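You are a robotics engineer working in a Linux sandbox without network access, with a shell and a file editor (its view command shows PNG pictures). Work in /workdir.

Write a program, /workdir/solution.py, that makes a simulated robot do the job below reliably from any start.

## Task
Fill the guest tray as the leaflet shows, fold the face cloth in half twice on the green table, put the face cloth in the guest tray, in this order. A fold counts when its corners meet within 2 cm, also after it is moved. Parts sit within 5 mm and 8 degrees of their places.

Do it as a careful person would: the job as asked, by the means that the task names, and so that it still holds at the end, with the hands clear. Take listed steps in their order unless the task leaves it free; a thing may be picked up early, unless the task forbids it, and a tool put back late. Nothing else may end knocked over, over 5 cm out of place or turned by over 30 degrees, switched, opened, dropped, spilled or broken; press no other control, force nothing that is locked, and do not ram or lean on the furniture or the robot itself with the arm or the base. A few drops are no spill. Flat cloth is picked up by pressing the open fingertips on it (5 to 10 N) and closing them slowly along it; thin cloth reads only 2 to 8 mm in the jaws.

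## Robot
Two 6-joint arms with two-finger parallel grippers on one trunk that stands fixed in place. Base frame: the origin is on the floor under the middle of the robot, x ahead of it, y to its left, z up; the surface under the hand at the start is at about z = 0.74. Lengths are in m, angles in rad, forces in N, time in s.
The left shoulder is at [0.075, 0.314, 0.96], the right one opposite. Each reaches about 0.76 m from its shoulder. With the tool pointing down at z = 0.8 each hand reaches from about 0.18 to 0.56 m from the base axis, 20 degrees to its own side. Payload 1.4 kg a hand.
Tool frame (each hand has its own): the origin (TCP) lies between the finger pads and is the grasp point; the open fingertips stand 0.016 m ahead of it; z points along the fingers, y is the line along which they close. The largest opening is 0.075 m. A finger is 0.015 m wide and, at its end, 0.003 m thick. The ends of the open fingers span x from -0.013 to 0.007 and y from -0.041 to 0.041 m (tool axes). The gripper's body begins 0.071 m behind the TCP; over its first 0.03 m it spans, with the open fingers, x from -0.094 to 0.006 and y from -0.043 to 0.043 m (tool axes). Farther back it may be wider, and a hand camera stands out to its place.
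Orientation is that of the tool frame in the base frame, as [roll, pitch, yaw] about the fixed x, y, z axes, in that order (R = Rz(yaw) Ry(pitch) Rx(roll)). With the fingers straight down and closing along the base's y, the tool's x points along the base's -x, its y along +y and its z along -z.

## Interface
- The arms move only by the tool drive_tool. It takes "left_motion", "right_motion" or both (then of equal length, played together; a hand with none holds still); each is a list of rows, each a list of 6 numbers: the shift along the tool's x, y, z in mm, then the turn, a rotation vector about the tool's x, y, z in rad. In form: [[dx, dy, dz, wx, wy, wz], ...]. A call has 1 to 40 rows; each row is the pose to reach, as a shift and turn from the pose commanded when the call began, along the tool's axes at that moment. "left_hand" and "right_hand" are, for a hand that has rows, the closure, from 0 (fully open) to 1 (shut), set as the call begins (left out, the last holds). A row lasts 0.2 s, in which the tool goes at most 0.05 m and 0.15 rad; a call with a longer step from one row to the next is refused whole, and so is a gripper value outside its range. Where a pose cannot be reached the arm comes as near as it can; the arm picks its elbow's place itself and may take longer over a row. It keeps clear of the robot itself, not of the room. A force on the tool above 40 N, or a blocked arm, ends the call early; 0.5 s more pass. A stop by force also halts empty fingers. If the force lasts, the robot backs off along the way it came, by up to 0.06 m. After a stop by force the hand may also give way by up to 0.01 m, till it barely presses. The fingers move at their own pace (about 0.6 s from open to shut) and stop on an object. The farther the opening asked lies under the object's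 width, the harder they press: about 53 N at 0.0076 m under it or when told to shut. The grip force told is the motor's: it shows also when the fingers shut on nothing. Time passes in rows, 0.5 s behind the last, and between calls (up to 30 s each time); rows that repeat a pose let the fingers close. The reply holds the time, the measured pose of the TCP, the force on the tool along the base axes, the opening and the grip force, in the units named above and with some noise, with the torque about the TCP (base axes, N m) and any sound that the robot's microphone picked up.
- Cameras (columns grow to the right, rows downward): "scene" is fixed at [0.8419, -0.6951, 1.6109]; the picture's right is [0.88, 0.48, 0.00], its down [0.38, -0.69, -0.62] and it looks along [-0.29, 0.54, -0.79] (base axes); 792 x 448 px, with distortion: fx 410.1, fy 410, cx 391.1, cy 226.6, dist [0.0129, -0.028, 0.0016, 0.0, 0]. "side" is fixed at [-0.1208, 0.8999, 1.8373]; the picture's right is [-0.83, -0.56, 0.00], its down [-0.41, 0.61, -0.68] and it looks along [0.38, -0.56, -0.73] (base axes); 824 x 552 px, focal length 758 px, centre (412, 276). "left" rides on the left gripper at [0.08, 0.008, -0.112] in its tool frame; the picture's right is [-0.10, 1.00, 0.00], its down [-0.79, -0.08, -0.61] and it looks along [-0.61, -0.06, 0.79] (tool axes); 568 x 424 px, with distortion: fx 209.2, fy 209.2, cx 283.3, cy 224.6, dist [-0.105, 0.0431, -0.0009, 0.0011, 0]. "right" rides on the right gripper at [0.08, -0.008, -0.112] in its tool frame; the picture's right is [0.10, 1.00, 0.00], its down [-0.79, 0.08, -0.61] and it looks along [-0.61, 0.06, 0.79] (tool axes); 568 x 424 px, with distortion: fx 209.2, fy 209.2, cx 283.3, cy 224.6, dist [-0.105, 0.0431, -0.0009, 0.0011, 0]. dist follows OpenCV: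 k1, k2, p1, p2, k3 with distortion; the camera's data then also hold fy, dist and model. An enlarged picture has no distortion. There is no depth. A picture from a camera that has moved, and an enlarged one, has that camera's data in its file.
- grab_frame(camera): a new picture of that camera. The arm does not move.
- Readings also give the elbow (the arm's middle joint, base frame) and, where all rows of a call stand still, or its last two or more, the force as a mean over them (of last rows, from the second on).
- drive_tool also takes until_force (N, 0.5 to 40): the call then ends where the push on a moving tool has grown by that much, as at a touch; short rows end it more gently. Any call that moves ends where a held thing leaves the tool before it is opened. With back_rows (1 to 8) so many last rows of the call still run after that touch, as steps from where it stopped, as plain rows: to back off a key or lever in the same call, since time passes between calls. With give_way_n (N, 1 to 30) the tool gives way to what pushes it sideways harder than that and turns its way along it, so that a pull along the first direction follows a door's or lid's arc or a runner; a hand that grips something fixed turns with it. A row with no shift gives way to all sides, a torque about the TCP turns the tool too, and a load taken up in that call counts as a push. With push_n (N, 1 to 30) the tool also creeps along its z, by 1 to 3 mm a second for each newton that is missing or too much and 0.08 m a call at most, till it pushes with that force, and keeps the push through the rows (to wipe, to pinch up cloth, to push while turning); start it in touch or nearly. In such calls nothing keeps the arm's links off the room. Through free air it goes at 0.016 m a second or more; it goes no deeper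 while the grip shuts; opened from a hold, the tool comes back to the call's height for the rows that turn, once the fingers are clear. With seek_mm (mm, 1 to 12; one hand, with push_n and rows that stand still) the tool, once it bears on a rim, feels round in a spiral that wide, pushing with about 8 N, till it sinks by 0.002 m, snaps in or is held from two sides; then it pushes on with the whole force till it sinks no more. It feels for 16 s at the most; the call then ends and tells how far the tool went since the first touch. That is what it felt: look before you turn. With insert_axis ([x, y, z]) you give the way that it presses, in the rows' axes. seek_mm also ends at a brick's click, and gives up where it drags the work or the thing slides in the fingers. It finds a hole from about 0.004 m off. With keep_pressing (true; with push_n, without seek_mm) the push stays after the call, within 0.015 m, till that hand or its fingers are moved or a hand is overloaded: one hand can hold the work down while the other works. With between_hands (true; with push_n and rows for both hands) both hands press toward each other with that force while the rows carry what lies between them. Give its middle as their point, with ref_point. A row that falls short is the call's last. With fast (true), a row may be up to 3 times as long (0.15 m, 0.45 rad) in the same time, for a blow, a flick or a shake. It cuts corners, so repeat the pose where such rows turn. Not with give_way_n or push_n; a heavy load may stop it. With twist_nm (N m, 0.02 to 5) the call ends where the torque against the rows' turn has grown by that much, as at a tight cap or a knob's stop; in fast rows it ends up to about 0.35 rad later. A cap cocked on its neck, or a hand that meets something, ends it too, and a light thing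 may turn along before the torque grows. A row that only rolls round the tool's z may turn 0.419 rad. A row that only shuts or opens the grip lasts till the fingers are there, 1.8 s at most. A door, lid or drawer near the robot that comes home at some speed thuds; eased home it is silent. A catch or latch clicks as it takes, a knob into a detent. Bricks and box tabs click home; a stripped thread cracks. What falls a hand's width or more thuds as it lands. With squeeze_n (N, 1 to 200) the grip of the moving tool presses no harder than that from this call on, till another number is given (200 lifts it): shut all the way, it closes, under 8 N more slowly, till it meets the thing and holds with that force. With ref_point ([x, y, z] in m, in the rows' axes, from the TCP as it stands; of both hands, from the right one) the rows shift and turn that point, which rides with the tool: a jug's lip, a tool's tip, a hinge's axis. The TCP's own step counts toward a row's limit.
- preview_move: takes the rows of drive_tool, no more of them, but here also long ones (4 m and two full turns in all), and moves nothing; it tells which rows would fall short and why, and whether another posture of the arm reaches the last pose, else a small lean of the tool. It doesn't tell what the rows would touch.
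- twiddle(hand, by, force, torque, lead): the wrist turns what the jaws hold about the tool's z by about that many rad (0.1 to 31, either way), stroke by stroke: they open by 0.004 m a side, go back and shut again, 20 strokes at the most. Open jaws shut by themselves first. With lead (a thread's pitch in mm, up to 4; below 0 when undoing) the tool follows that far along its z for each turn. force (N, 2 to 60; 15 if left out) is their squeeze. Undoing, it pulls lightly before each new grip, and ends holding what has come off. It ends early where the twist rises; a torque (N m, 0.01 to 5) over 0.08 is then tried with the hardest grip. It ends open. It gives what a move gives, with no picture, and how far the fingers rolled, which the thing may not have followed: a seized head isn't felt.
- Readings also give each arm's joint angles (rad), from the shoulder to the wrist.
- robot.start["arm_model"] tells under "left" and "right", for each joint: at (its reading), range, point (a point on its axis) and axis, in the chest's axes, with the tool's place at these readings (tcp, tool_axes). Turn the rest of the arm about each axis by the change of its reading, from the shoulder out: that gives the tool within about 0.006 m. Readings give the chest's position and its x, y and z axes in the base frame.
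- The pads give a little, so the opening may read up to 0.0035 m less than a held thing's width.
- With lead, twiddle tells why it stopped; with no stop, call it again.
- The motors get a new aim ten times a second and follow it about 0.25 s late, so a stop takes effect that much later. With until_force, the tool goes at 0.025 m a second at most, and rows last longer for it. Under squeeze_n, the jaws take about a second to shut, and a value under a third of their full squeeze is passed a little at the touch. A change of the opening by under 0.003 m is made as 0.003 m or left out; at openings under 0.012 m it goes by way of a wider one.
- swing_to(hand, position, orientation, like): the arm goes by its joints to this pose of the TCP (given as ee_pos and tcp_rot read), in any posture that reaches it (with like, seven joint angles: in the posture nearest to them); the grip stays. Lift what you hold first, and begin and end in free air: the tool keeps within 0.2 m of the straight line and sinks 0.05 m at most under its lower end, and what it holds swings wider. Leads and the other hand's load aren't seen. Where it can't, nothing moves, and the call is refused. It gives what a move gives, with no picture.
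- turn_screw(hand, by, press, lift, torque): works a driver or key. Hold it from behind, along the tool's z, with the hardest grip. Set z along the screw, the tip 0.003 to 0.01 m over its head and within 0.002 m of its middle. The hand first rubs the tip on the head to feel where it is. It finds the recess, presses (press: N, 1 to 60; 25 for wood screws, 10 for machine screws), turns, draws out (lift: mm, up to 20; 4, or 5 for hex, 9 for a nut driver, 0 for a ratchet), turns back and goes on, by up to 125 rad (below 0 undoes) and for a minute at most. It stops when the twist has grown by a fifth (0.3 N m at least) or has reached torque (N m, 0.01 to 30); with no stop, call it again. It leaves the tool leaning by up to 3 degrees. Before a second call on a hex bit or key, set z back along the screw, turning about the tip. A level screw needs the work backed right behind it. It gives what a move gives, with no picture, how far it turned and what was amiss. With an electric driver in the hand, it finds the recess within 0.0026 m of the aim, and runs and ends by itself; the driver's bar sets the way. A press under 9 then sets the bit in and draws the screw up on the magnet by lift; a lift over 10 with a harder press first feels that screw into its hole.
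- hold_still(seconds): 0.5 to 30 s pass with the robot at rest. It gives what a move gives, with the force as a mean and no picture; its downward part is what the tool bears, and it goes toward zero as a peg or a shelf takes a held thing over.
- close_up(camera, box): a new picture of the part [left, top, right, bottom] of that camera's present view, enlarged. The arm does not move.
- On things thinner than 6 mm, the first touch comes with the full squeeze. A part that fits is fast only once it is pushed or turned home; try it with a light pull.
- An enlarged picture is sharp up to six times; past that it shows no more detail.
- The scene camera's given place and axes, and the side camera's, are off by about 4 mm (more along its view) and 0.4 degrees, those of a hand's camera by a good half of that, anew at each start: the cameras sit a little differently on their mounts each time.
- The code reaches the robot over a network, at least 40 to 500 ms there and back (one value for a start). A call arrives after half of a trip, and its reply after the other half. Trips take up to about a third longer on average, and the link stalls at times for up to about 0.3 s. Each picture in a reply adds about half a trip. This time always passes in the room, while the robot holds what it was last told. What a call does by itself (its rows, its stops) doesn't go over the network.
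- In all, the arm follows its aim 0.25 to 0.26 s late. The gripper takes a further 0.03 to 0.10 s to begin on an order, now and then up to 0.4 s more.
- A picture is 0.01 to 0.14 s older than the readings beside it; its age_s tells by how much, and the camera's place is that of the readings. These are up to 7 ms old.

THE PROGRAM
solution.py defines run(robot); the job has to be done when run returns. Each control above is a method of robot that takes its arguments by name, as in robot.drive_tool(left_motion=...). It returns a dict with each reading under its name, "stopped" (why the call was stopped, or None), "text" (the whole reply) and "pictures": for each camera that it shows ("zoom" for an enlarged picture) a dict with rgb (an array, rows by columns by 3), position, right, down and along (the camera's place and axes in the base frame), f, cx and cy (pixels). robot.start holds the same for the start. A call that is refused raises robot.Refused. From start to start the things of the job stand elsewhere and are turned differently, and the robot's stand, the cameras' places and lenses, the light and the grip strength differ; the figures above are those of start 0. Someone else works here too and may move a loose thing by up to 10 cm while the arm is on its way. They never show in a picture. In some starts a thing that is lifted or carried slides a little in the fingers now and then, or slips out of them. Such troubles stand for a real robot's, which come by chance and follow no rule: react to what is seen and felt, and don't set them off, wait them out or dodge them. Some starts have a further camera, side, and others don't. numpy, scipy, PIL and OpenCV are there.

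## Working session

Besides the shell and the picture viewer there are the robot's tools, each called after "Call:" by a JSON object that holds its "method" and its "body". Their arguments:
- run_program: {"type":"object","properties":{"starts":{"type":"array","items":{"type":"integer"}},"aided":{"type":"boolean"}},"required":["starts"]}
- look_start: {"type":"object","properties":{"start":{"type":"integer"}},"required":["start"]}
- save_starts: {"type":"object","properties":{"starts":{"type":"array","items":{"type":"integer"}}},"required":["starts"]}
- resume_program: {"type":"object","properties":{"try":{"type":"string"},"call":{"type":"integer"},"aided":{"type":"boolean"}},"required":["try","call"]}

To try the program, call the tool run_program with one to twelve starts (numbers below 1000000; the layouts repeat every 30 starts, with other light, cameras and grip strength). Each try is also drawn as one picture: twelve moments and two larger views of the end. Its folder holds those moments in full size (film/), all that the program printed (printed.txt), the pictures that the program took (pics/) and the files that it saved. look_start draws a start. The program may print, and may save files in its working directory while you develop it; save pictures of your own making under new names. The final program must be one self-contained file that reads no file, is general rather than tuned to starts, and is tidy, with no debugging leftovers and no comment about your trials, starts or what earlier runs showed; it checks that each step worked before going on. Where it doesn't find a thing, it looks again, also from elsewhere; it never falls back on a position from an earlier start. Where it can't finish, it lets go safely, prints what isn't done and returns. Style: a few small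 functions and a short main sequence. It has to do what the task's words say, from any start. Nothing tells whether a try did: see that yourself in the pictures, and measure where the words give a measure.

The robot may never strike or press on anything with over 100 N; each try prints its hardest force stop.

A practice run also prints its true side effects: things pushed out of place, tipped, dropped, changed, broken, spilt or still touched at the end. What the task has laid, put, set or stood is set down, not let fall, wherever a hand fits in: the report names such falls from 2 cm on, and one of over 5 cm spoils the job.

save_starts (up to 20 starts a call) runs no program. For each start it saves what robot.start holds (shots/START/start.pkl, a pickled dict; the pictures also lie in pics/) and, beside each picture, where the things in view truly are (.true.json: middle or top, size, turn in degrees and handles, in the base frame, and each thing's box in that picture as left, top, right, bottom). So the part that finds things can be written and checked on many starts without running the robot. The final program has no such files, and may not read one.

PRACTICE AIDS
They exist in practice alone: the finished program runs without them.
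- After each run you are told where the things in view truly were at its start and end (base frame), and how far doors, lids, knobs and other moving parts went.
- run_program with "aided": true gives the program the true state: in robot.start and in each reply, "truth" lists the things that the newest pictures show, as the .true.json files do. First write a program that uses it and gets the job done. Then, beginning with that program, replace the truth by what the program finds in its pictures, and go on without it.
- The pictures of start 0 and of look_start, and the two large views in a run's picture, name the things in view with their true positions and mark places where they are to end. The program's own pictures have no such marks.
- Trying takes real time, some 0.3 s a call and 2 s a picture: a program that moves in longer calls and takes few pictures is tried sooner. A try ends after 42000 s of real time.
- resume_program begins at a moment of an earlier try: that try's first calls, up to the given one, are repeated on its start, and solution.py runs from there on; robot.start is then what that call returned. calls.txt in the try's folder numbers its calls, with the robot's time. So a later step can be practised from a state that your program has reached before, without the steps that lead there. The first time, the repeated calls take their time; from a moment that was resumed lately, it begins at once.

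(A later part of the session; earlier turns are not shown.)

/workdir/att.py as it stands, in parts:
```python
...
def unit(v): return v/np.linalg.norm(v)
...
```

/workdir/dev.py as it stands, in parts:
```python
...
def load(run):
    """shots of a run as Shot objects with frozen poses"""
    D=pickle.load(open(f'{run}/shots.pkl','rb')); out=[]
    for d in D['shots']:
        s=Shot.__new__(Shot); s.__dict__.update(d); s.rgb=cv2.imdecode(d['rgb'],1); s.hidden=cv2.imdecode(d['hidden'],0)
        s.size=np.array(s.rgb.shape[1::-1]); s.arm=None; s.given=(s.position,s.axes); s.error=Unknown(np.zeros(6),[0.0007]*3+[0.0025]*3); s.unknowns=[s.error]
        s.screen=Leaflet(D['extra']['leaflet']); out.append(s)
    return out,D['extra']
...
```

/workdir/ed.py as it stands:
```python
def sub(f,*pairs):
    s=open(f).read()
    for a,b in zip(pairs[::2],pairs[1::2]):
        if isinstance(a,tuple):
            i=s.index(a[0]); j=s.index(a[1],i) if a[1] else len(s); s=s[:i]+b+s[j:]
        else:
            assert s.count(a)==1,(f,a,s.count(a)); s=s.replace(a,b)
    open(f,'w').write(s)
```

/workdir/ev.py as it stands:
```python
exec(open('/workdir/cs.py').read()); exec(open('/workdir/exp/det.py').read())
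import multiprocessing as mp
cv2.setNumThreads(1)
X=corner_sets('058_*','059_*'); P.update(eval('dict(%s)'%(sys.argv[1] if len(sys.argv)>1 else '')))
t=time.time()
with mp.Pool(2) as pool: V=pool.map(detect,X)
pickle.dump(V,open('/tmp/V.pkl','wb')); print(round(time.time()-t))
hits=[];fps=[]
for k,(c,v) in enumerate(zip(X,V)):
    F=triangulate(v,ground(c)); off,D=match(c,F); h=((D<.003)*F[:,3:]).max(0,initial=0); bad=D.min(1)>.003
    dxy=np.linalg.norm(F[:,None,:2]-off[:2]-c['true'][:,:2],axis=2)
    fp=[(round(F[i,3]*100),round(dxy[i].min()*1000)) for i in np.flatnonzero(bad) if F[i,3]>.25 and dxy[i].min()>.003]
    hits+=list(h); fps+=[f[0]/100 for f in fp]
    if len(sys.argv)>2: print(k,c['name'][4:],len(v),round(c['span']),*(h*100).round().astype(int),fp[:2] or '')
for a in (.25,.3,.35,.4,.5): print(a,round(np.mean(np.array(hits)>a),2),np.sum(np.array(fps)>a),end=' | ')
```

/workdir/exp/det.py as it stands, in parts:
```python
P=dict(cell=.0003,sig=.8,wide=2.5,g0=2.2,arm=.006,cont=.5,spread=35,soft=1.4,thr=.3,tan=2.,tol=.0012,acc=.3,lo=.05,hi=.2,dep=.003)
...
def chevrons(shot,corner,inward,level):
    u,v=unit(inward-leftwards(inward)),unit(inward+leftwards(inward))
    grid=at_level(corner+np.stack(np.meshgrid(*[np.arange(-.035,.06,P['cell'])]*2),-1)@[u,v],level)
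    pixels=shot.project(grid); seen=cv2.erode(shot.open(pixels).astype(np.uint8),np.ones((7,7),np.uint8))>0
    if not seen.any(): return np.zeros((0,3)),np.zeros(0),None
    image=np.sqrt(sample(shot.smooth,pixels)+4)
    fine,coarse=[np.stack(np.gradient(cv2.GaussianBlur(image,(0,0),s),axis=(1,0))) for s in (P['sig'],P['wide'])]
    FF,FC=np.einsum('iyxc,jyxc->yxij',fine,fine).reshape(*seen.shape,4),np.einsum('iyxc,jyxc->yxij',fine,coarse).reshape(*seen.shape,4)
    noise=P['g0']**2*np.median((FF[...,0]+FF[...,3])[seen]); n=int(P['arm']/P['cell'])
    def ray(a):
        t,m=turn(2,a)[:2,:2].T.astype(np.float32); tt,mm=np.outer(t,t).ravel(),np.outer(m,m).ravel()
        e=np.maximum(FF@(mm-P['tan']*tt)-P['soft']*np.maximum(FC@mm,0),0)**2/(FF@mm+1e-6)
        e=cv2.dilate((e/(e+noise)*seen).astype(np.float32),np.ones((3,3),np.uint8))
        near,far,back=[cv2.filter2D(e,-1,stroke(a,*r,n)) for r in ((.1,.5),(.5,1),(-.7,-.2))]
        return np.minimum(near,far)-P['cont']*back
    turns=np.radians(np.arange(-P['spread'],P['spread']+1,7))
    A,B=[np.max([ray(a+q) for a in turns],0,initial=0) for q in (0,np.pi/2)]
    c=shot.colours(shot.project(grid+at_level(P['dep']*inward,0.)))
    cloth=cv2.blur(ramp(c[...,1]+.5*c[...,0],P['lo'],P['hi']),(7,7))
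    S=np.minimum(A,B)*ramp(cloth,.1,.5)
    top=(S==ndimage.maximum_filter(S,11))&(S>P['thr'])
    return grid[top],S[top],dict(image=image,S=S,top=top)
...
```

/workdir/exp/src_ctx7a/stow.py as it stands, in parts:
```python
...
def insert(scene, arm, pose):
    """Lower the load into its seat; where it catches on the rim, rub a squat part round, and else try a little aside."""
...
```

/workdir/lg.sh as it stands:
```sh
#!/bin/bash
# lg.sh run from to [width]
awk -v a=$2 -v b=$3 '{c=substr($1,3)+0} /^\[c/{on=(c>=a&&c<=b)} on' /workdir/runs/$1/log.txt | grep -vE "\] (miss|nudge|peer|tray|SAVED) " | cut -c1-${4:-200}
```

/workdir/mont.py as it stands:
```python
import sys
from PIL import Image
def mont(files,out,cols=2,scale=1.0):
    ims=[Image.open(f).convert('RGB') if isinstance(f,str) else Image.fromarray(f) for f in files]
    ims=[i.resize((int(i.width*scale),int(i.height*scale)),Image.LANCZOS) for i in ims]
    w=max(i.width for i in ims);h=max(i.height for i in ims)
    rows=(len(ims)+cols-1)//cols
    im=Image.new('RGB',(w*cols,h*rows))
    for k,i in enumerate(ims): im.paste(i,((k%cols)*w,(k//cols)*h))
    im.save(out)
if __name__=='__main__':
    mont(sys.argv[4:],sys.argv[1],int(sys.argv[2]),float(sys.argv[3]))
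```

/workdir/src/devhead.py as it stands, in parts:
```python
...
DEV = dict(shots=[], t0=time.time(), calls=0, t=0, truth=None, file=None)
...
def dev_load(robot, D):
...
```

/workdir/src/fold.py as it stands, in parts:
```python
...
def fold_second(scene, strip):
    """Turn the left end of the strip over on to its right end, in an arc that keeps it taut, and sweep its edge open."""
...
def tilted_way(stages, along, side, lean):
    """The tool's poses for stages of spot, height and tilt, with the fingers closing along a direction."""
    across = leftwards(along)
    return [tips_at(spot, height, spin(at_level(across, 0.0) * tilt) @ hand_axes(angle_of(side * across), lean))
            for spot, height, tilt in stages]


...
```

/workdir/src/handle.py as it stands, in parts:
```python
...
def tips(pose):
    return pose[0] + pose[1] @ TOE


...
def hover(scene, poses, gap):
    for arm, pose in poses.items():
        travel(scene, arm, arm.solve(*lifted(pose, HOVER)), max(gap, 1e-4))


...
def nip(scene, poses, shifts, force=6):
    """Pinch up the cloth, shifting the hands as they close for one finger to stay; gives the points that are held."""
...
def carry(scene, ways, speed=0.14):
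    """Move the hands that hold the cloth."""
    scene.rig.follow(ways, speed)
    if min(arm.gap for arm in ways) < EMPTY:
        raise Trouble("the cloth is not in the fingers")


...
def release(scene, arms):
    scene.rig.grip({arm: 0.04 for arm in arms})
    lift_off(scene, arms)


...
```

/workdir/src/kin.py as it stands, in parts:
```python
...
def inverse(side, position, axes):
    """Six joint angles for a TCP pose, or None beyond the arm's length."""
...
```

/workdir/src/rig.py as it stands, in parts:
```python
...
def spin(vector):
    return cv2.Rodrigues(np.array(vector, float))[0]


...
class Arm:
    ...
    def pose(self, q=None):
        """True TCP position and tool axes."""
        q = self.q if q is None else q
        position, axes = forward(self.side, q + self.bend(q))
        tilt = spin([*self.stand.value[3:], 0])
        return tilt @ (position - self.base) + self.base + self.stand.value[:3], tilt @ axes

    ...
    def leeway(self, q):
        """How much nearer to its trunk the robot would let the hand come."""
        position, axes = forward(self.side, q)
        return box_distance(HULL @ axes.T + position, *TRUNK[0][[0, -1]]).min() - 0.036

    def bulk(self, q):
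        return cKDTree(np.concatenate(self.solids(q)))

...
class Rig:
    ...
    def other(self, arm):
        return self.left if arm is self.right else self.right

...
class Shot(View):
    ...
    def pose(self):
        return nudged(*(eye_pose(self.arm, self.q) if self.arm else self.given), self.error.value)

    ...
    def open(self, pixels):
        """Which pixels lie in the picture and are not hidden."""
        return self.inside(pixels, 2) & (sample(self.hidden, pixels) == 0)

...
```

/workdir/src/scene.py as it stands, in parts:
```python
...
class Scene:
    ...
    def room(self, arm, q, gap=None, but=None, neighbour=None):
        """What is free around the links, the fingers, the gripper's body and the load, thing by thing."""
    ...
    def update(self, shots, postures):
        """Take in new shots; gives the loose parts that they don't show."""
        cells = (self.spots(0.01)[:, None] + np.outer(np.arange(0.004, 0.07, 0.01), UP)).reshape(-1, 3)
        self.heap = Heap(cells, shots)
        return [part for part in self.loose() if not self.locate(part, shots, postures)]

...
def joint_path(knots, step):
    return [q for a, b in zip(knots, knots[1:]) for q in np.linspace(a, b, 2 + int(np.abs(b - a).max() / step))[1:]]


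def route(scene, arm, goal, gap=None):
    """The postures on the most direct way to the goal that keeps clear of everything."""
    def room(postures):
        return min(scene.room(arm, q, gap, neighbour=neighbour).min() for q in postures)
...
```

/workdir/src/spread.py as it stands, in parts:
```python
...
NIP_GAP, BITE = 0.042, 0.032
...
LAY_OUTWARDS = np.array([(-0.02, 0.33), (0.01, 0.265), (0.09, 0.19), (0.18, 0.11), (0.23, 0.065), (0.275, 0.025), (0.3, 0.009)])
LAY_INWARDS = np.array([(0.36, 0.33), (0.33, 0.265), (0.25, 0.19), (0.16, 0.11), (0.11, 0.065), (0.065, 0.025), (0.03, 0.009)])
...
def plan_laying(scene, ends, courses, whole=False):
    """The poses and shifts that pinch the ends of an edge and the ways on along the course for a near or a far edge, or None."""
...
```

View /workdir/v/s.png

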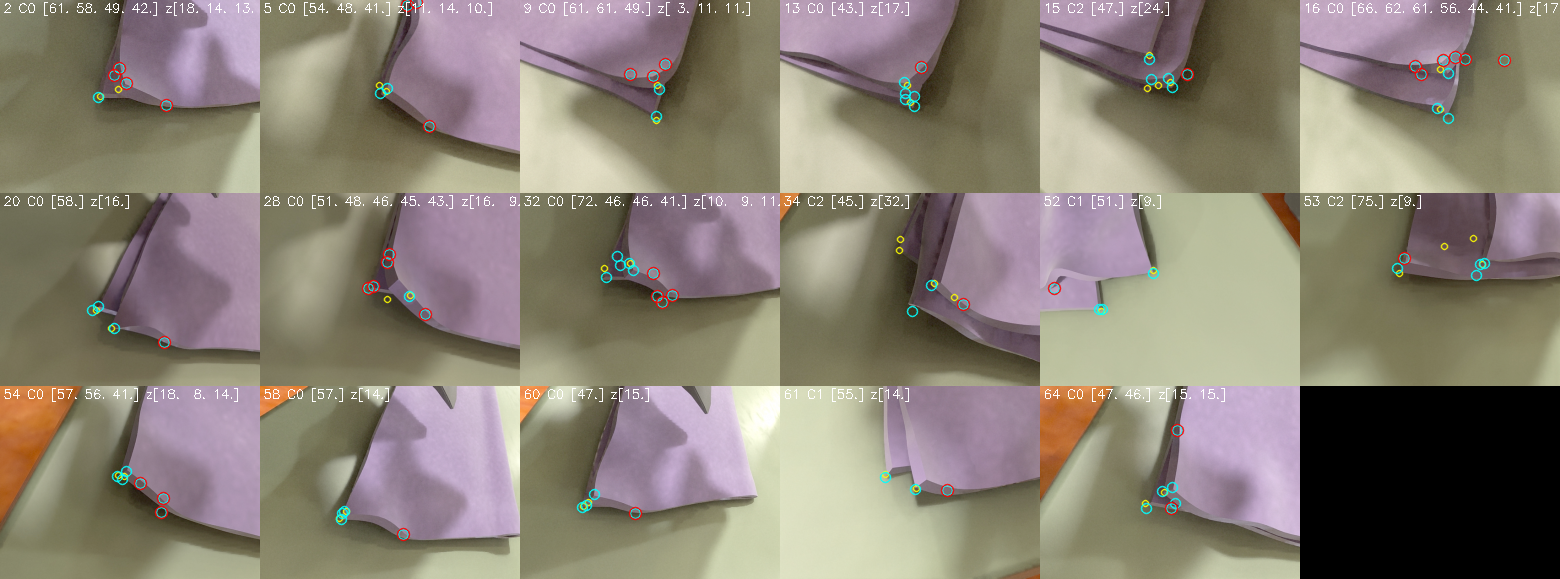

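```bash
cd /workdir && export OMP_NUM_THREADS=1; python3 - <<'E'
from ed import sub
sub('exp/det.py',"    A,B=[np.max([ray(a+q) for a in turns],0,initial=0) for q in (0,np.pi/2)]\n","    A,B=[np.array([ray(a+q) for a in turns]) for q in (0,np.pi/2)]\n    B=np.maximum.accumulate(B)[np.minimum(np.arange(len(turns))+P['obt'],len(turns)-1)]\n",
"S=np.minimum(A,B)*","S=np.minimum(A,B).max(0)*","thr=.3,","thr=.2,obt=2,")
sub('ev.py',"    if len(sys.argv)>2: print(k,c['name'][4:],len(v),round(c['span']),*(h*100).round().astype(int),fp[:2] or '')",
"""    G=F[F[:,3]>P['acc']]
    if len(sys.argv)>2 and c['note'] in sys.argv[2]: print(k,c['note'],len(v),round(c['span']),round(np.linalg.norm(G[:,None,:2]-G[:,:2],axis=2).max(initial=0)*1000),'|',*(h*100).round().astype(int),*fp[:2])""")
E
for p in "obt=1" "obt=3" "obt=2,spread=42"; do echo "$p: $(python3 ev.py "$p" | tail -1)"; done;  python3 ev.py "" C2C3
```

```text
obt=1: 0.25 0.76 62 | 0.3 0.72 36 | 0.35 0.66 23 | 0.4 0.6 12 | 0.5 0.47 5 | 
obt=3: 0.25 0.76 82 | 0.3 0.72 50 | 0.35 0.68 31 | 0.4 0.63 17 | 0.5 0.48 6 | 
obt=2,spread=42: 0.25 0.76 110 | 0.3 0.75 65 | 0.35 0.7 39 | 0.4 0.64 21 | 0.5 0.51 5 | 
57
0 C2 5 19 17 | 0 29 56 64 (43, 4)
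1 C3 5 23 19 | 39 0 47 32 (30, 4) (26, 8)
4 C2 5 32 31 | 0 65 58 75 (40, 8)
7 C2 4 16 17 | 44 0 72 76 (51, 3)
8 C3 5 18 22 | 33 0 45 0 (36, 3) (29, 6)
11 C2 3 16 12 | 0 55 0 71
12 C3 5 14 4 | 0 40 0 31
15 C2 3 13 14 | 40 0 45 52
18 C2 3 30 43 | 85 29 0 55 (41, 28) (30, 9)
19 C3 2 26 18 | 81 0 0 0 (35, 9) (26, 17)
22 C2 3 23 40 | 75 0 0 55 (33, 38) (28, 34)
23 C3 5 19 19 | 61 42 0 53
26 C2 3 29 41 | 78 0 31 55 (35, 18) (29, 5)
27 C3 5 22 21 | 0 0 57 34
30 C2 5 27 28 | 61 31 0 70 (29, 4)
31 C3 5 25 23 | 74 0 0 50
34 C2 5 34 29 | 40 34 0 48 (33, 4) (31, 4)
35 C3 4 26 19 | 30 0 0 0 (36, 7) (31, 4)
38 C2 5 26 28 | 48 0 59 56 (41, 6) (31, 4)
39 C3 4 74 7 | 0 0 45 0 (33, 5) (25, 7)
42 C2 5 28 30 | 25 80 0 61
43 C3 4 27 27 | 56 34 0 41
46 C2 5 13 13 | 49 0 50 41
47 C3 4 16 23 | 25 0 49 0 (32, 15)
50 C2 5 16 18 | 0 53 38 49 (45, 3)
53 C2 5 37 31 | 0 0 47 73 (49, 10) (48, 4)
56 C2 3 25 25 | 0 62 0 67 (26, 3)
57 C3 5 26 16 | 0 68 48 30 (26, 3)
62 C2 5 13 16 | 37 25 55 61
63 C3 5 25 26 | 38 52 47 35 (30, 4)
66 C2 5 18 17 | 50 45 29 62 (72, 3) (49, 5)
67 C3 5 19 21 | 0 46 41 37 (36, 3)
0.25 0.76 74 | 0.3 0.72 45 | 0.35 0.68 26 | 0.4 0.61 15 | 0.5 0.47 4 | 
```

```bash
cd /workdir; ./lg.sh 059_start5 296 296; ./lg.sh 059_start1 917 917 | grep folded; ./lg.sh 059_start3 1050 1068 150 | grep -v "stops so" | head -24; sed -n '/^def is_seated/,/^def /p' src/stow.py; sed -n '/^def stow/,/^def /p' src/stow.py; sed -n '/^def pick/,/^def /p' src/stow.py
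```

```text
[c296 t876 p73] seen [[[318, -55, 13], [320, -50, 7], [293, 238, 3], [277, 225, 15]], 0.51]
[c296 t876 p73] folded [[0.3167, -0.0556], [0.4537, -0.0394], [0.4205, 0.2561], [0.2715, 0.2363]] [0.138, 0.2974, 0.1503, 0.2954] [0.0094, 0.0037, 0.0026, 0.0133]
[c917 t2484 p239] folded [[0.3416, -0.3949], [0.4759, -0.335], [0.4428, -0.2129], [0.2894, -0.2407]] [0.1471, 0.1265, 0.1559, 0.1628] [0.0027, 0.026, 0.0053, 0.008]
[c1050 t2588 p258] corner [0.2962, 0.27] [0.3452, 0.302] 0.7247 [[[342, -6, 67], [306, 6, 12], [350, 296, 6], [336, 231, 58]], 0.51]
[c1051 t2588 p259] corner [0.2962, -0.03] [0.3242, -0.01] 0.6305 [[[342, -6, 67], [306, 6, 12], [350, 296, 6], [336, 231, 58]], 0.51]
[c1051 t2588 p259] TROUBLE the lower half of the cloth does not lie flat
[c1060 t2617 p260] seated soap 0.8586 [-0.3942, 2.5123, -0.9083, 15.4056, -15.4254, -0.0] true offset [[0.7, 1.7], foot, 12, tilt, 0]
[c1062 t2625 p261] seated pot 0.7368 [1.0339, -0.3442, 1.0216, 49.6205, 17.0695, 0.0] true offset [[1.0, 0.4], foot, 6, tilt, 0]
[c1064 t2631 p262] seated candle 0.9151 [-0.6028, -1.0918, -0.1036, 1.2152, 25.8314, -0.0] true offset [[0.4, -0.2], foot, 6, tilt, 0]
[c1066 t2635 p263] seated balm 0.2841 [0.1332, -0.7082, 0.2011, 1.3684, -3.5565, -0.0] true offset [[-1.5, -7.7], foot, 5, tilt, 18]
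[c1066 t2635 p263] pick balm right -0.0157 -1.0007
[c1068 t2642 p264] close balm 0.202 [-7.4627, 4.1872, -0.1756] true [[5.8, -16.0, -0.0], 18]
[c1068 t2642 p264] TROUBLE the balm is not where it was
def is_seated(scene, arm, part):
    """Look whether a part sits level in its seat."""
    shot = close_look(scene, arm, *(part.middle() + at_level(ring(0.03, 6), 0.0)))
    scene.follow_tray([shot])
    seat, depth = scene.seat(part)
    share = measure(part, shot, (seat, np.eye(3)), 0.002, depth)
    log("seated", part.name, share, part.place.value * 1000, "true offset", dev_offset(scene, part))
    return share > 0.5 and np.linalg.norm(part.place.value[:3]) < 0.0048 and np.linalg.norm(part.place.value[3:]) < 0.11


def back_off(scene):
def stow(scene, part):
    """Put a part in its place, looking round anew after each trouble."""
    troubles = []
    for _ in range(12):
        try:
            move_on(scene, part)
        except Trouble as trouble:
            log("TROUBLE", trouble)
            troubles.append(trouble)
            back_off(scene)
            take_stock(scene, look_round(scene))
        if part.stowed:
            return
        if len(troubles) > 5:
            raise troubles[-1]
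    raise Trouble(f"the {part.name} does not get to its place")


def fill_tray(scene):
def pick(scene, arm, part, pose):
    """Look at a part from just above it, grip it and lift it."""
    rig, gap, planned = scene.rig, jaws(part, 0.009), part.pose()[0]
    travel(scene, arm, arm.solve(*lifted(pose, HOVER)), gap)
    part.put(*part.pose(), (0.01, 0.01, 0.005, 0.003, 0.003, 1e-4 if part.stands() else 0.1))
    share = fit_part(part, [close_look(scene, arm, *(part.middle() + at_level(ring(0.012, 6), 0.0)))], 0.005)
    pose = pose[0] + part.pose()[0] - planned, pose[1]
    log("close", part.name, share, (part.pose()[0] - planned) * 1000, "true", dev_true(part))
    if share < 0.55:
        part.put(*part.frame)
        raise Trouble(f"the {part.name} is not where it was")
    if ease(arm, pose, 0) is None or crowding(scene, arm, lifted(pose, 0.003), part, gap, 0.002) == np.inf:
        raise Trouble(f"there is no room at the {part.name}")
    rig.follow({arm: [lifted(pose, 0.6 * HOVER), lifted(pose, 0.006), lifted(pose, 0.002), pose, pose]}, 0.07)
    rig.settle(arm, pose[0], 0.0025)
    rig.grip({arm: 0.0}, SQUEEZE, 6)
    arm.load, arm.hold = part, hold_of(part, arm.pose())
    log("gripped", arm.gap, arm.hold[0])
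    if holding(arm):
        rig.follow({arm: [lifted(pose, 0.01), lifted(pose, HOVER)]}, 0.08)
    if not holding(arm):
        raise Trouble(f"the {part.name} is not in the fingers")


def inspect_load(arm, shot, doubt):
```

```bash
cd /workdir && sed -n '1,/^def ease/p' src/stow.py; sed -n '/^def plan_pick/,/^def /p' src/stow.py; sed -n '/^def move_on/,/^def /p' src/stow.py; sed -n '/^def back_off/,/^def /p' src/stow.py; sed -n '/^class Part/,/def outlines/p' src/parts.py
```

```text
# ----------------------------------------------------------- filling the tray

STANDING = [np.eye(3)]
LYING = [turn(2, angle) @ turn(1, np.pi / 2) for angle in np.radians(np.arange(0, 360, 20))]
HOVER, SQUEEZE = 0.06, 14
LEANS = (0.05, -0.1, 0.2, -0.25, 0.35, 0.5, -0.45, 0.62, 0.72, 0.8, 0.86, 0.92)


def lifted(pose, height):
    return pose[0] + height * UP, pose[1]


def hold_at(part, lean):
    """The tool's pose in the part's frame for a grip with this lean."""
    axes = hand_axes(0, lean)
    return part.grip * UP - axes @ [-0.002, 0, TIP - (part.bite if part.stands() else 0.45 * part.radius)], axes


def jaws(part, spare):
    return min(2 * (part.radius + spare), OPENING)


def ease(arm, pose, margin=0.03):
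def plan_pick(scene, part):
    """The arm and the tool's pose to pick a part, if possible so that it can go straight to its seat."""
    onward = seatings(scene, part)
    by_relay = max(onward.values(), default=0) - 1.0
    options = []
    for arm, lean in itertools.product(scene.rig.arms, LEANS + (-0.62, -0.75)):
        rating, pose = best_approach(scene, arm, part, hold_at(part, lean), part.pose()[0], jaws(part, 0.009), part.pose()[1])
        options.append((rating - lean ** 2 + max(onward.get((arm, lean), by_relay), by_relay), arm, pose))
    rating, arm, pose = max(options, key=first)
    log("pick", part.name, arm.side, rating, by_relay)
    return arm, pose


def plan_relay(scene, arm, part):
def move_on(scene, part):
    """Take a part one step on: into its seat, or to where the hand for that can take it."""
    arm = next((arm for arm in scene.rig.arms if arm.load), None)
    if not arm:
        if not part.frame:
            raise Trouble(f"the {part.name} is not found")
        arm, pose = plan_pick(scene, part)
        if not pose:
            raise Trouble(f"the {part.name} is out of reach")
        make_way(scene, arm)
        pick(scene, arm, part, pose)
    pose = seating(scene, arm, part, arm.hold)[1]
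    if not pose:
        return stand(scene, arm, plan_relay(scene, arm, part))
    insert(scene, arm, pose)
    part.stowed = is_seated(scene, arm, part)
    if not part.stowed:
        raise Trouble(f"the {part.name} does not sit in its place")


def stow(scene, part):
def back_off(scene):
    """After a trouble: let empty fingers open, and raise the hands off the table."""
    scene.rig.rest()
    for arm in scene.rig.arms:
        low = TABLE_Z + 0.09 - arm.aim()[0][2]
        if not holding(arm) and low > 0:
            scene.rig.grip({arm: arm.gap + 0.014})
        if low > 0 and arm.solve(*lifted(arm.aim(), low)) is not None:
            scene.rig.follow({arm: [lifted(arm.aim(), low)]}, 0.07)


def take_stock(scene, shots):
class Part:
    """A round part. Its outline and its sharp circles are (radius, height) in mm; its origin is its foot."""

    def __init__(self, name, profile, circles, foot, head, border, grip, bite):
        self.name, self.foot, self.head = name, foot, head
        self.border, self.grip, self.bite = border / 1000, grip / 1000, bite / 1000
        self.radius, self.height = np.max(profile, 0) / 1000
        self.corners = np.concatenate([at_level(ring(r), z) for r, z in profile]) / 1000
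        self.circles = [along_loop(at_level(ring(r), z) / 1000, 0.002) for r, z in circles]
        self.frame, self.stowed = None, False

    def put(self, origin, axes, spread=(0.01, 0.01, 0.0005, 0.003, 0.003, 1e-4), sunk=0.0):
        self.frame, self.place, self.sunk = (np.array(origin), axes), Unknown(np.zeros(6), spread), sunk

    def pose(self):
        origin, axes = self.frame
        turned = spin(self.place.value[3:]) @ axes
        return origin + self.place.value[:3] + (axes - turned)[:, 2] * self.grip, turned

    world, local = Slab.world, Slab.local

    def stands(self):
        return self.pose()[1][2, 2] > 0.7

    def middle(self):
        return self.world([0, 0, self.height / 2])

    def paint(self, heights, colours):
        """How well colours suit the part at these heights."""
        return np.where(heights > self.border, self.head(colours), self.foot(colours))

    def outlines(self, eye):
```

```bash
cd /workdir && cat >> dev.py <<'E'

class Kin:
    class Refused(Exception): pass
    def __init__(s,S): s.p={d['side']:d['sent'] for d in S['arms']}; s.g={k:.04 for k in s.p}; s.start=s.rep()
    def rep(s):
        o=dict(t=0,text='t:',stopped=None)
        for k,p in s.p.items(): o.update({k+'_joint angles':np.insert(inverse(k,*p),2,0),k+'_finger_gap':max(s.g[k],.004),k+'_wrist_force':[0,0,0]})
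        DEV['last']=o; return o
    def drive_tool(s,**k):
        for a in s.p:
            if a+'_motion' in k: r=np.array(k[a+'_motion'][-1]); p,R=s.p[a]; s.p[a]=(p+R@r[:3]/1000,R@spin(r[3:]))
            if a+'_hand' in k: s.g[a]=.075*(1-k[a+'_hand'])
        return s.rep()
    def __getattr__(s,n): return lambda **k:s.rep()
def kscene(f):
    D=pickle.load(open('/workdir/runs/'+f,'rb')); sc=dev_load(Kin(D),D)
    def read(reply):
        for a in sc.rig.arms: a.read(reply); a.q=a.goal.copy()
        return reply
    sc.rig.read=read; return sc
E
python3 - <<'E'
exec(open('/workdir/dev.py').read())
sc=kscene('059_start14/flat1.pkl'); L,R=sc.rig.arms
poses,shifts,ways=plan_laying(sc,np.array([[0.3278, 0.2514], [0.3141, 0.0213]]),(LAY_INWARDS,LAY_OUTWARDS))
hover(sc,poses,NIP_GAP); nip(sc,poses,shifts); carry(sc,ways); release(sc,sc.rig.arms)
for a in (L,R):
    o=sc.rig.other(a); nb=o.bulk(o.goal); print(a.side,a.goal,tips(a.pose()),sc.room(a,a.goal,neighbour=nb)[-1],a.leeway(a.goal))
    print([round(sc.room(a,q,neighbour=nb).min()*1000) for q in joint_path([a.goal,a.parked],.05)][:14])
    try: print(len(route(sc,a,a.parked)))
    except Trouble as t: print(t)
sc=kscene('059_start5/strip0.pkl'); DEV['whys']=DEV['say']=1
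try: fold_second(sc,np.array([[0.3167, -0.0556], [0.4537, -0.0394], [0.4205, 0.2561], [0.2715, 0.2363]]))
except Trouble as t: print(t)
E
```

```text
left [0.1814 0.1534 2.2252 0.7928 1.5042 0.9421] [0.29   0.2126 0.83  ] [ 0.0164  0.0303 -0.0211] 0.08896331695659587
[-22, -17, -17, -16, -7, 1, 10, 21, 33, 70, 68, 67, 66, 66]
4
right [ 1.0861  0.6097  1.5497  0.9618  1.5249 -1.2832] [0.29   0.0274 0.83  ] [-0.0221  0.0009 -0.0167] 0.017805689846233402
[4, 25, 79, 98, 117, 136, 147, 146, 146, 146, 145, 145, 145, 145]
4
why reach [[13, 14, 15, 16, 17, 18, 19, 20, 21, 22]]
why reach [[13, 14, 15, 16, 17, 18, 19, 20]]
why reach [[12, 13, 14, 15, 16, 17, 18, 19, 20, 21, 22]]
why reach [[16, 17]]
the cloth is out of reach
```

```bash
cd /workdir && python3 - <<'E'
exec(open('/workdir/dev.py').read())
sc=kscene('059_start5/strip0.pkl'); L=sc.rig.left; print(L.limits.T, L.offsets.value)
along=unit(np.array([.039,-.294]))
for lean in (-.1,.05,.2,.35,.5,.65):
  for tilt in (.6,.5):
    p=tilted_way([(np.array([.36,.05]),.1,tilt)],along,1,lean)[0]; print(lean,tilt,inverse('left',*p))
E
grep -h "] flip" runs/059_*/log.txt | awk '{print $NF}' | sort | uniq -c
```

```text
[[-2.5531 -1.5059  0.3602 -1.5059  0.0649 -2.0295]
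 [ 2.9894  2.0295  3.0243  1.5059  3.0767  2.0295]] [ 0.0208  0.0094 -0.0051  0.0034  0.0677 -0.0451]
-0.1 0.6 None
-0.1 0.5 None
0.05 0.6 None
0.05 0.5 [0.7629 1.1092 0.7289 1.6757 1.9162 0.9476]
0.2 0.6 [0.8315 1.1058 0.7655 1.6693 2.0703 1.0044]
0.2 0.5 [0.8119 0.9695 0.9759 1.494  2.0226 0.9615]
0.35 0.6 [0.8809 0.9773 1.0065 1.4911 2.1794 1.0091]
0.35 0.5 [0.8621 0.8616 1.1721 1.3351 2.133  0.9696]
0.5 0.6 [0.9303 0.8777 1.2025 1.3299 2.2917 1.0063]
0.5 0.5 [0.9128 0.7729 1.3448 1.1824 2.247  0.9703]
0.65 0.6 [0.9787 0.7957 1.3779 1.1691 2.4066 0.9924]
0.65 0.5 [0.963  0.6995 1.504  1.0265 2.3643 0.9603]
     12 0.35
      4 0.5
```

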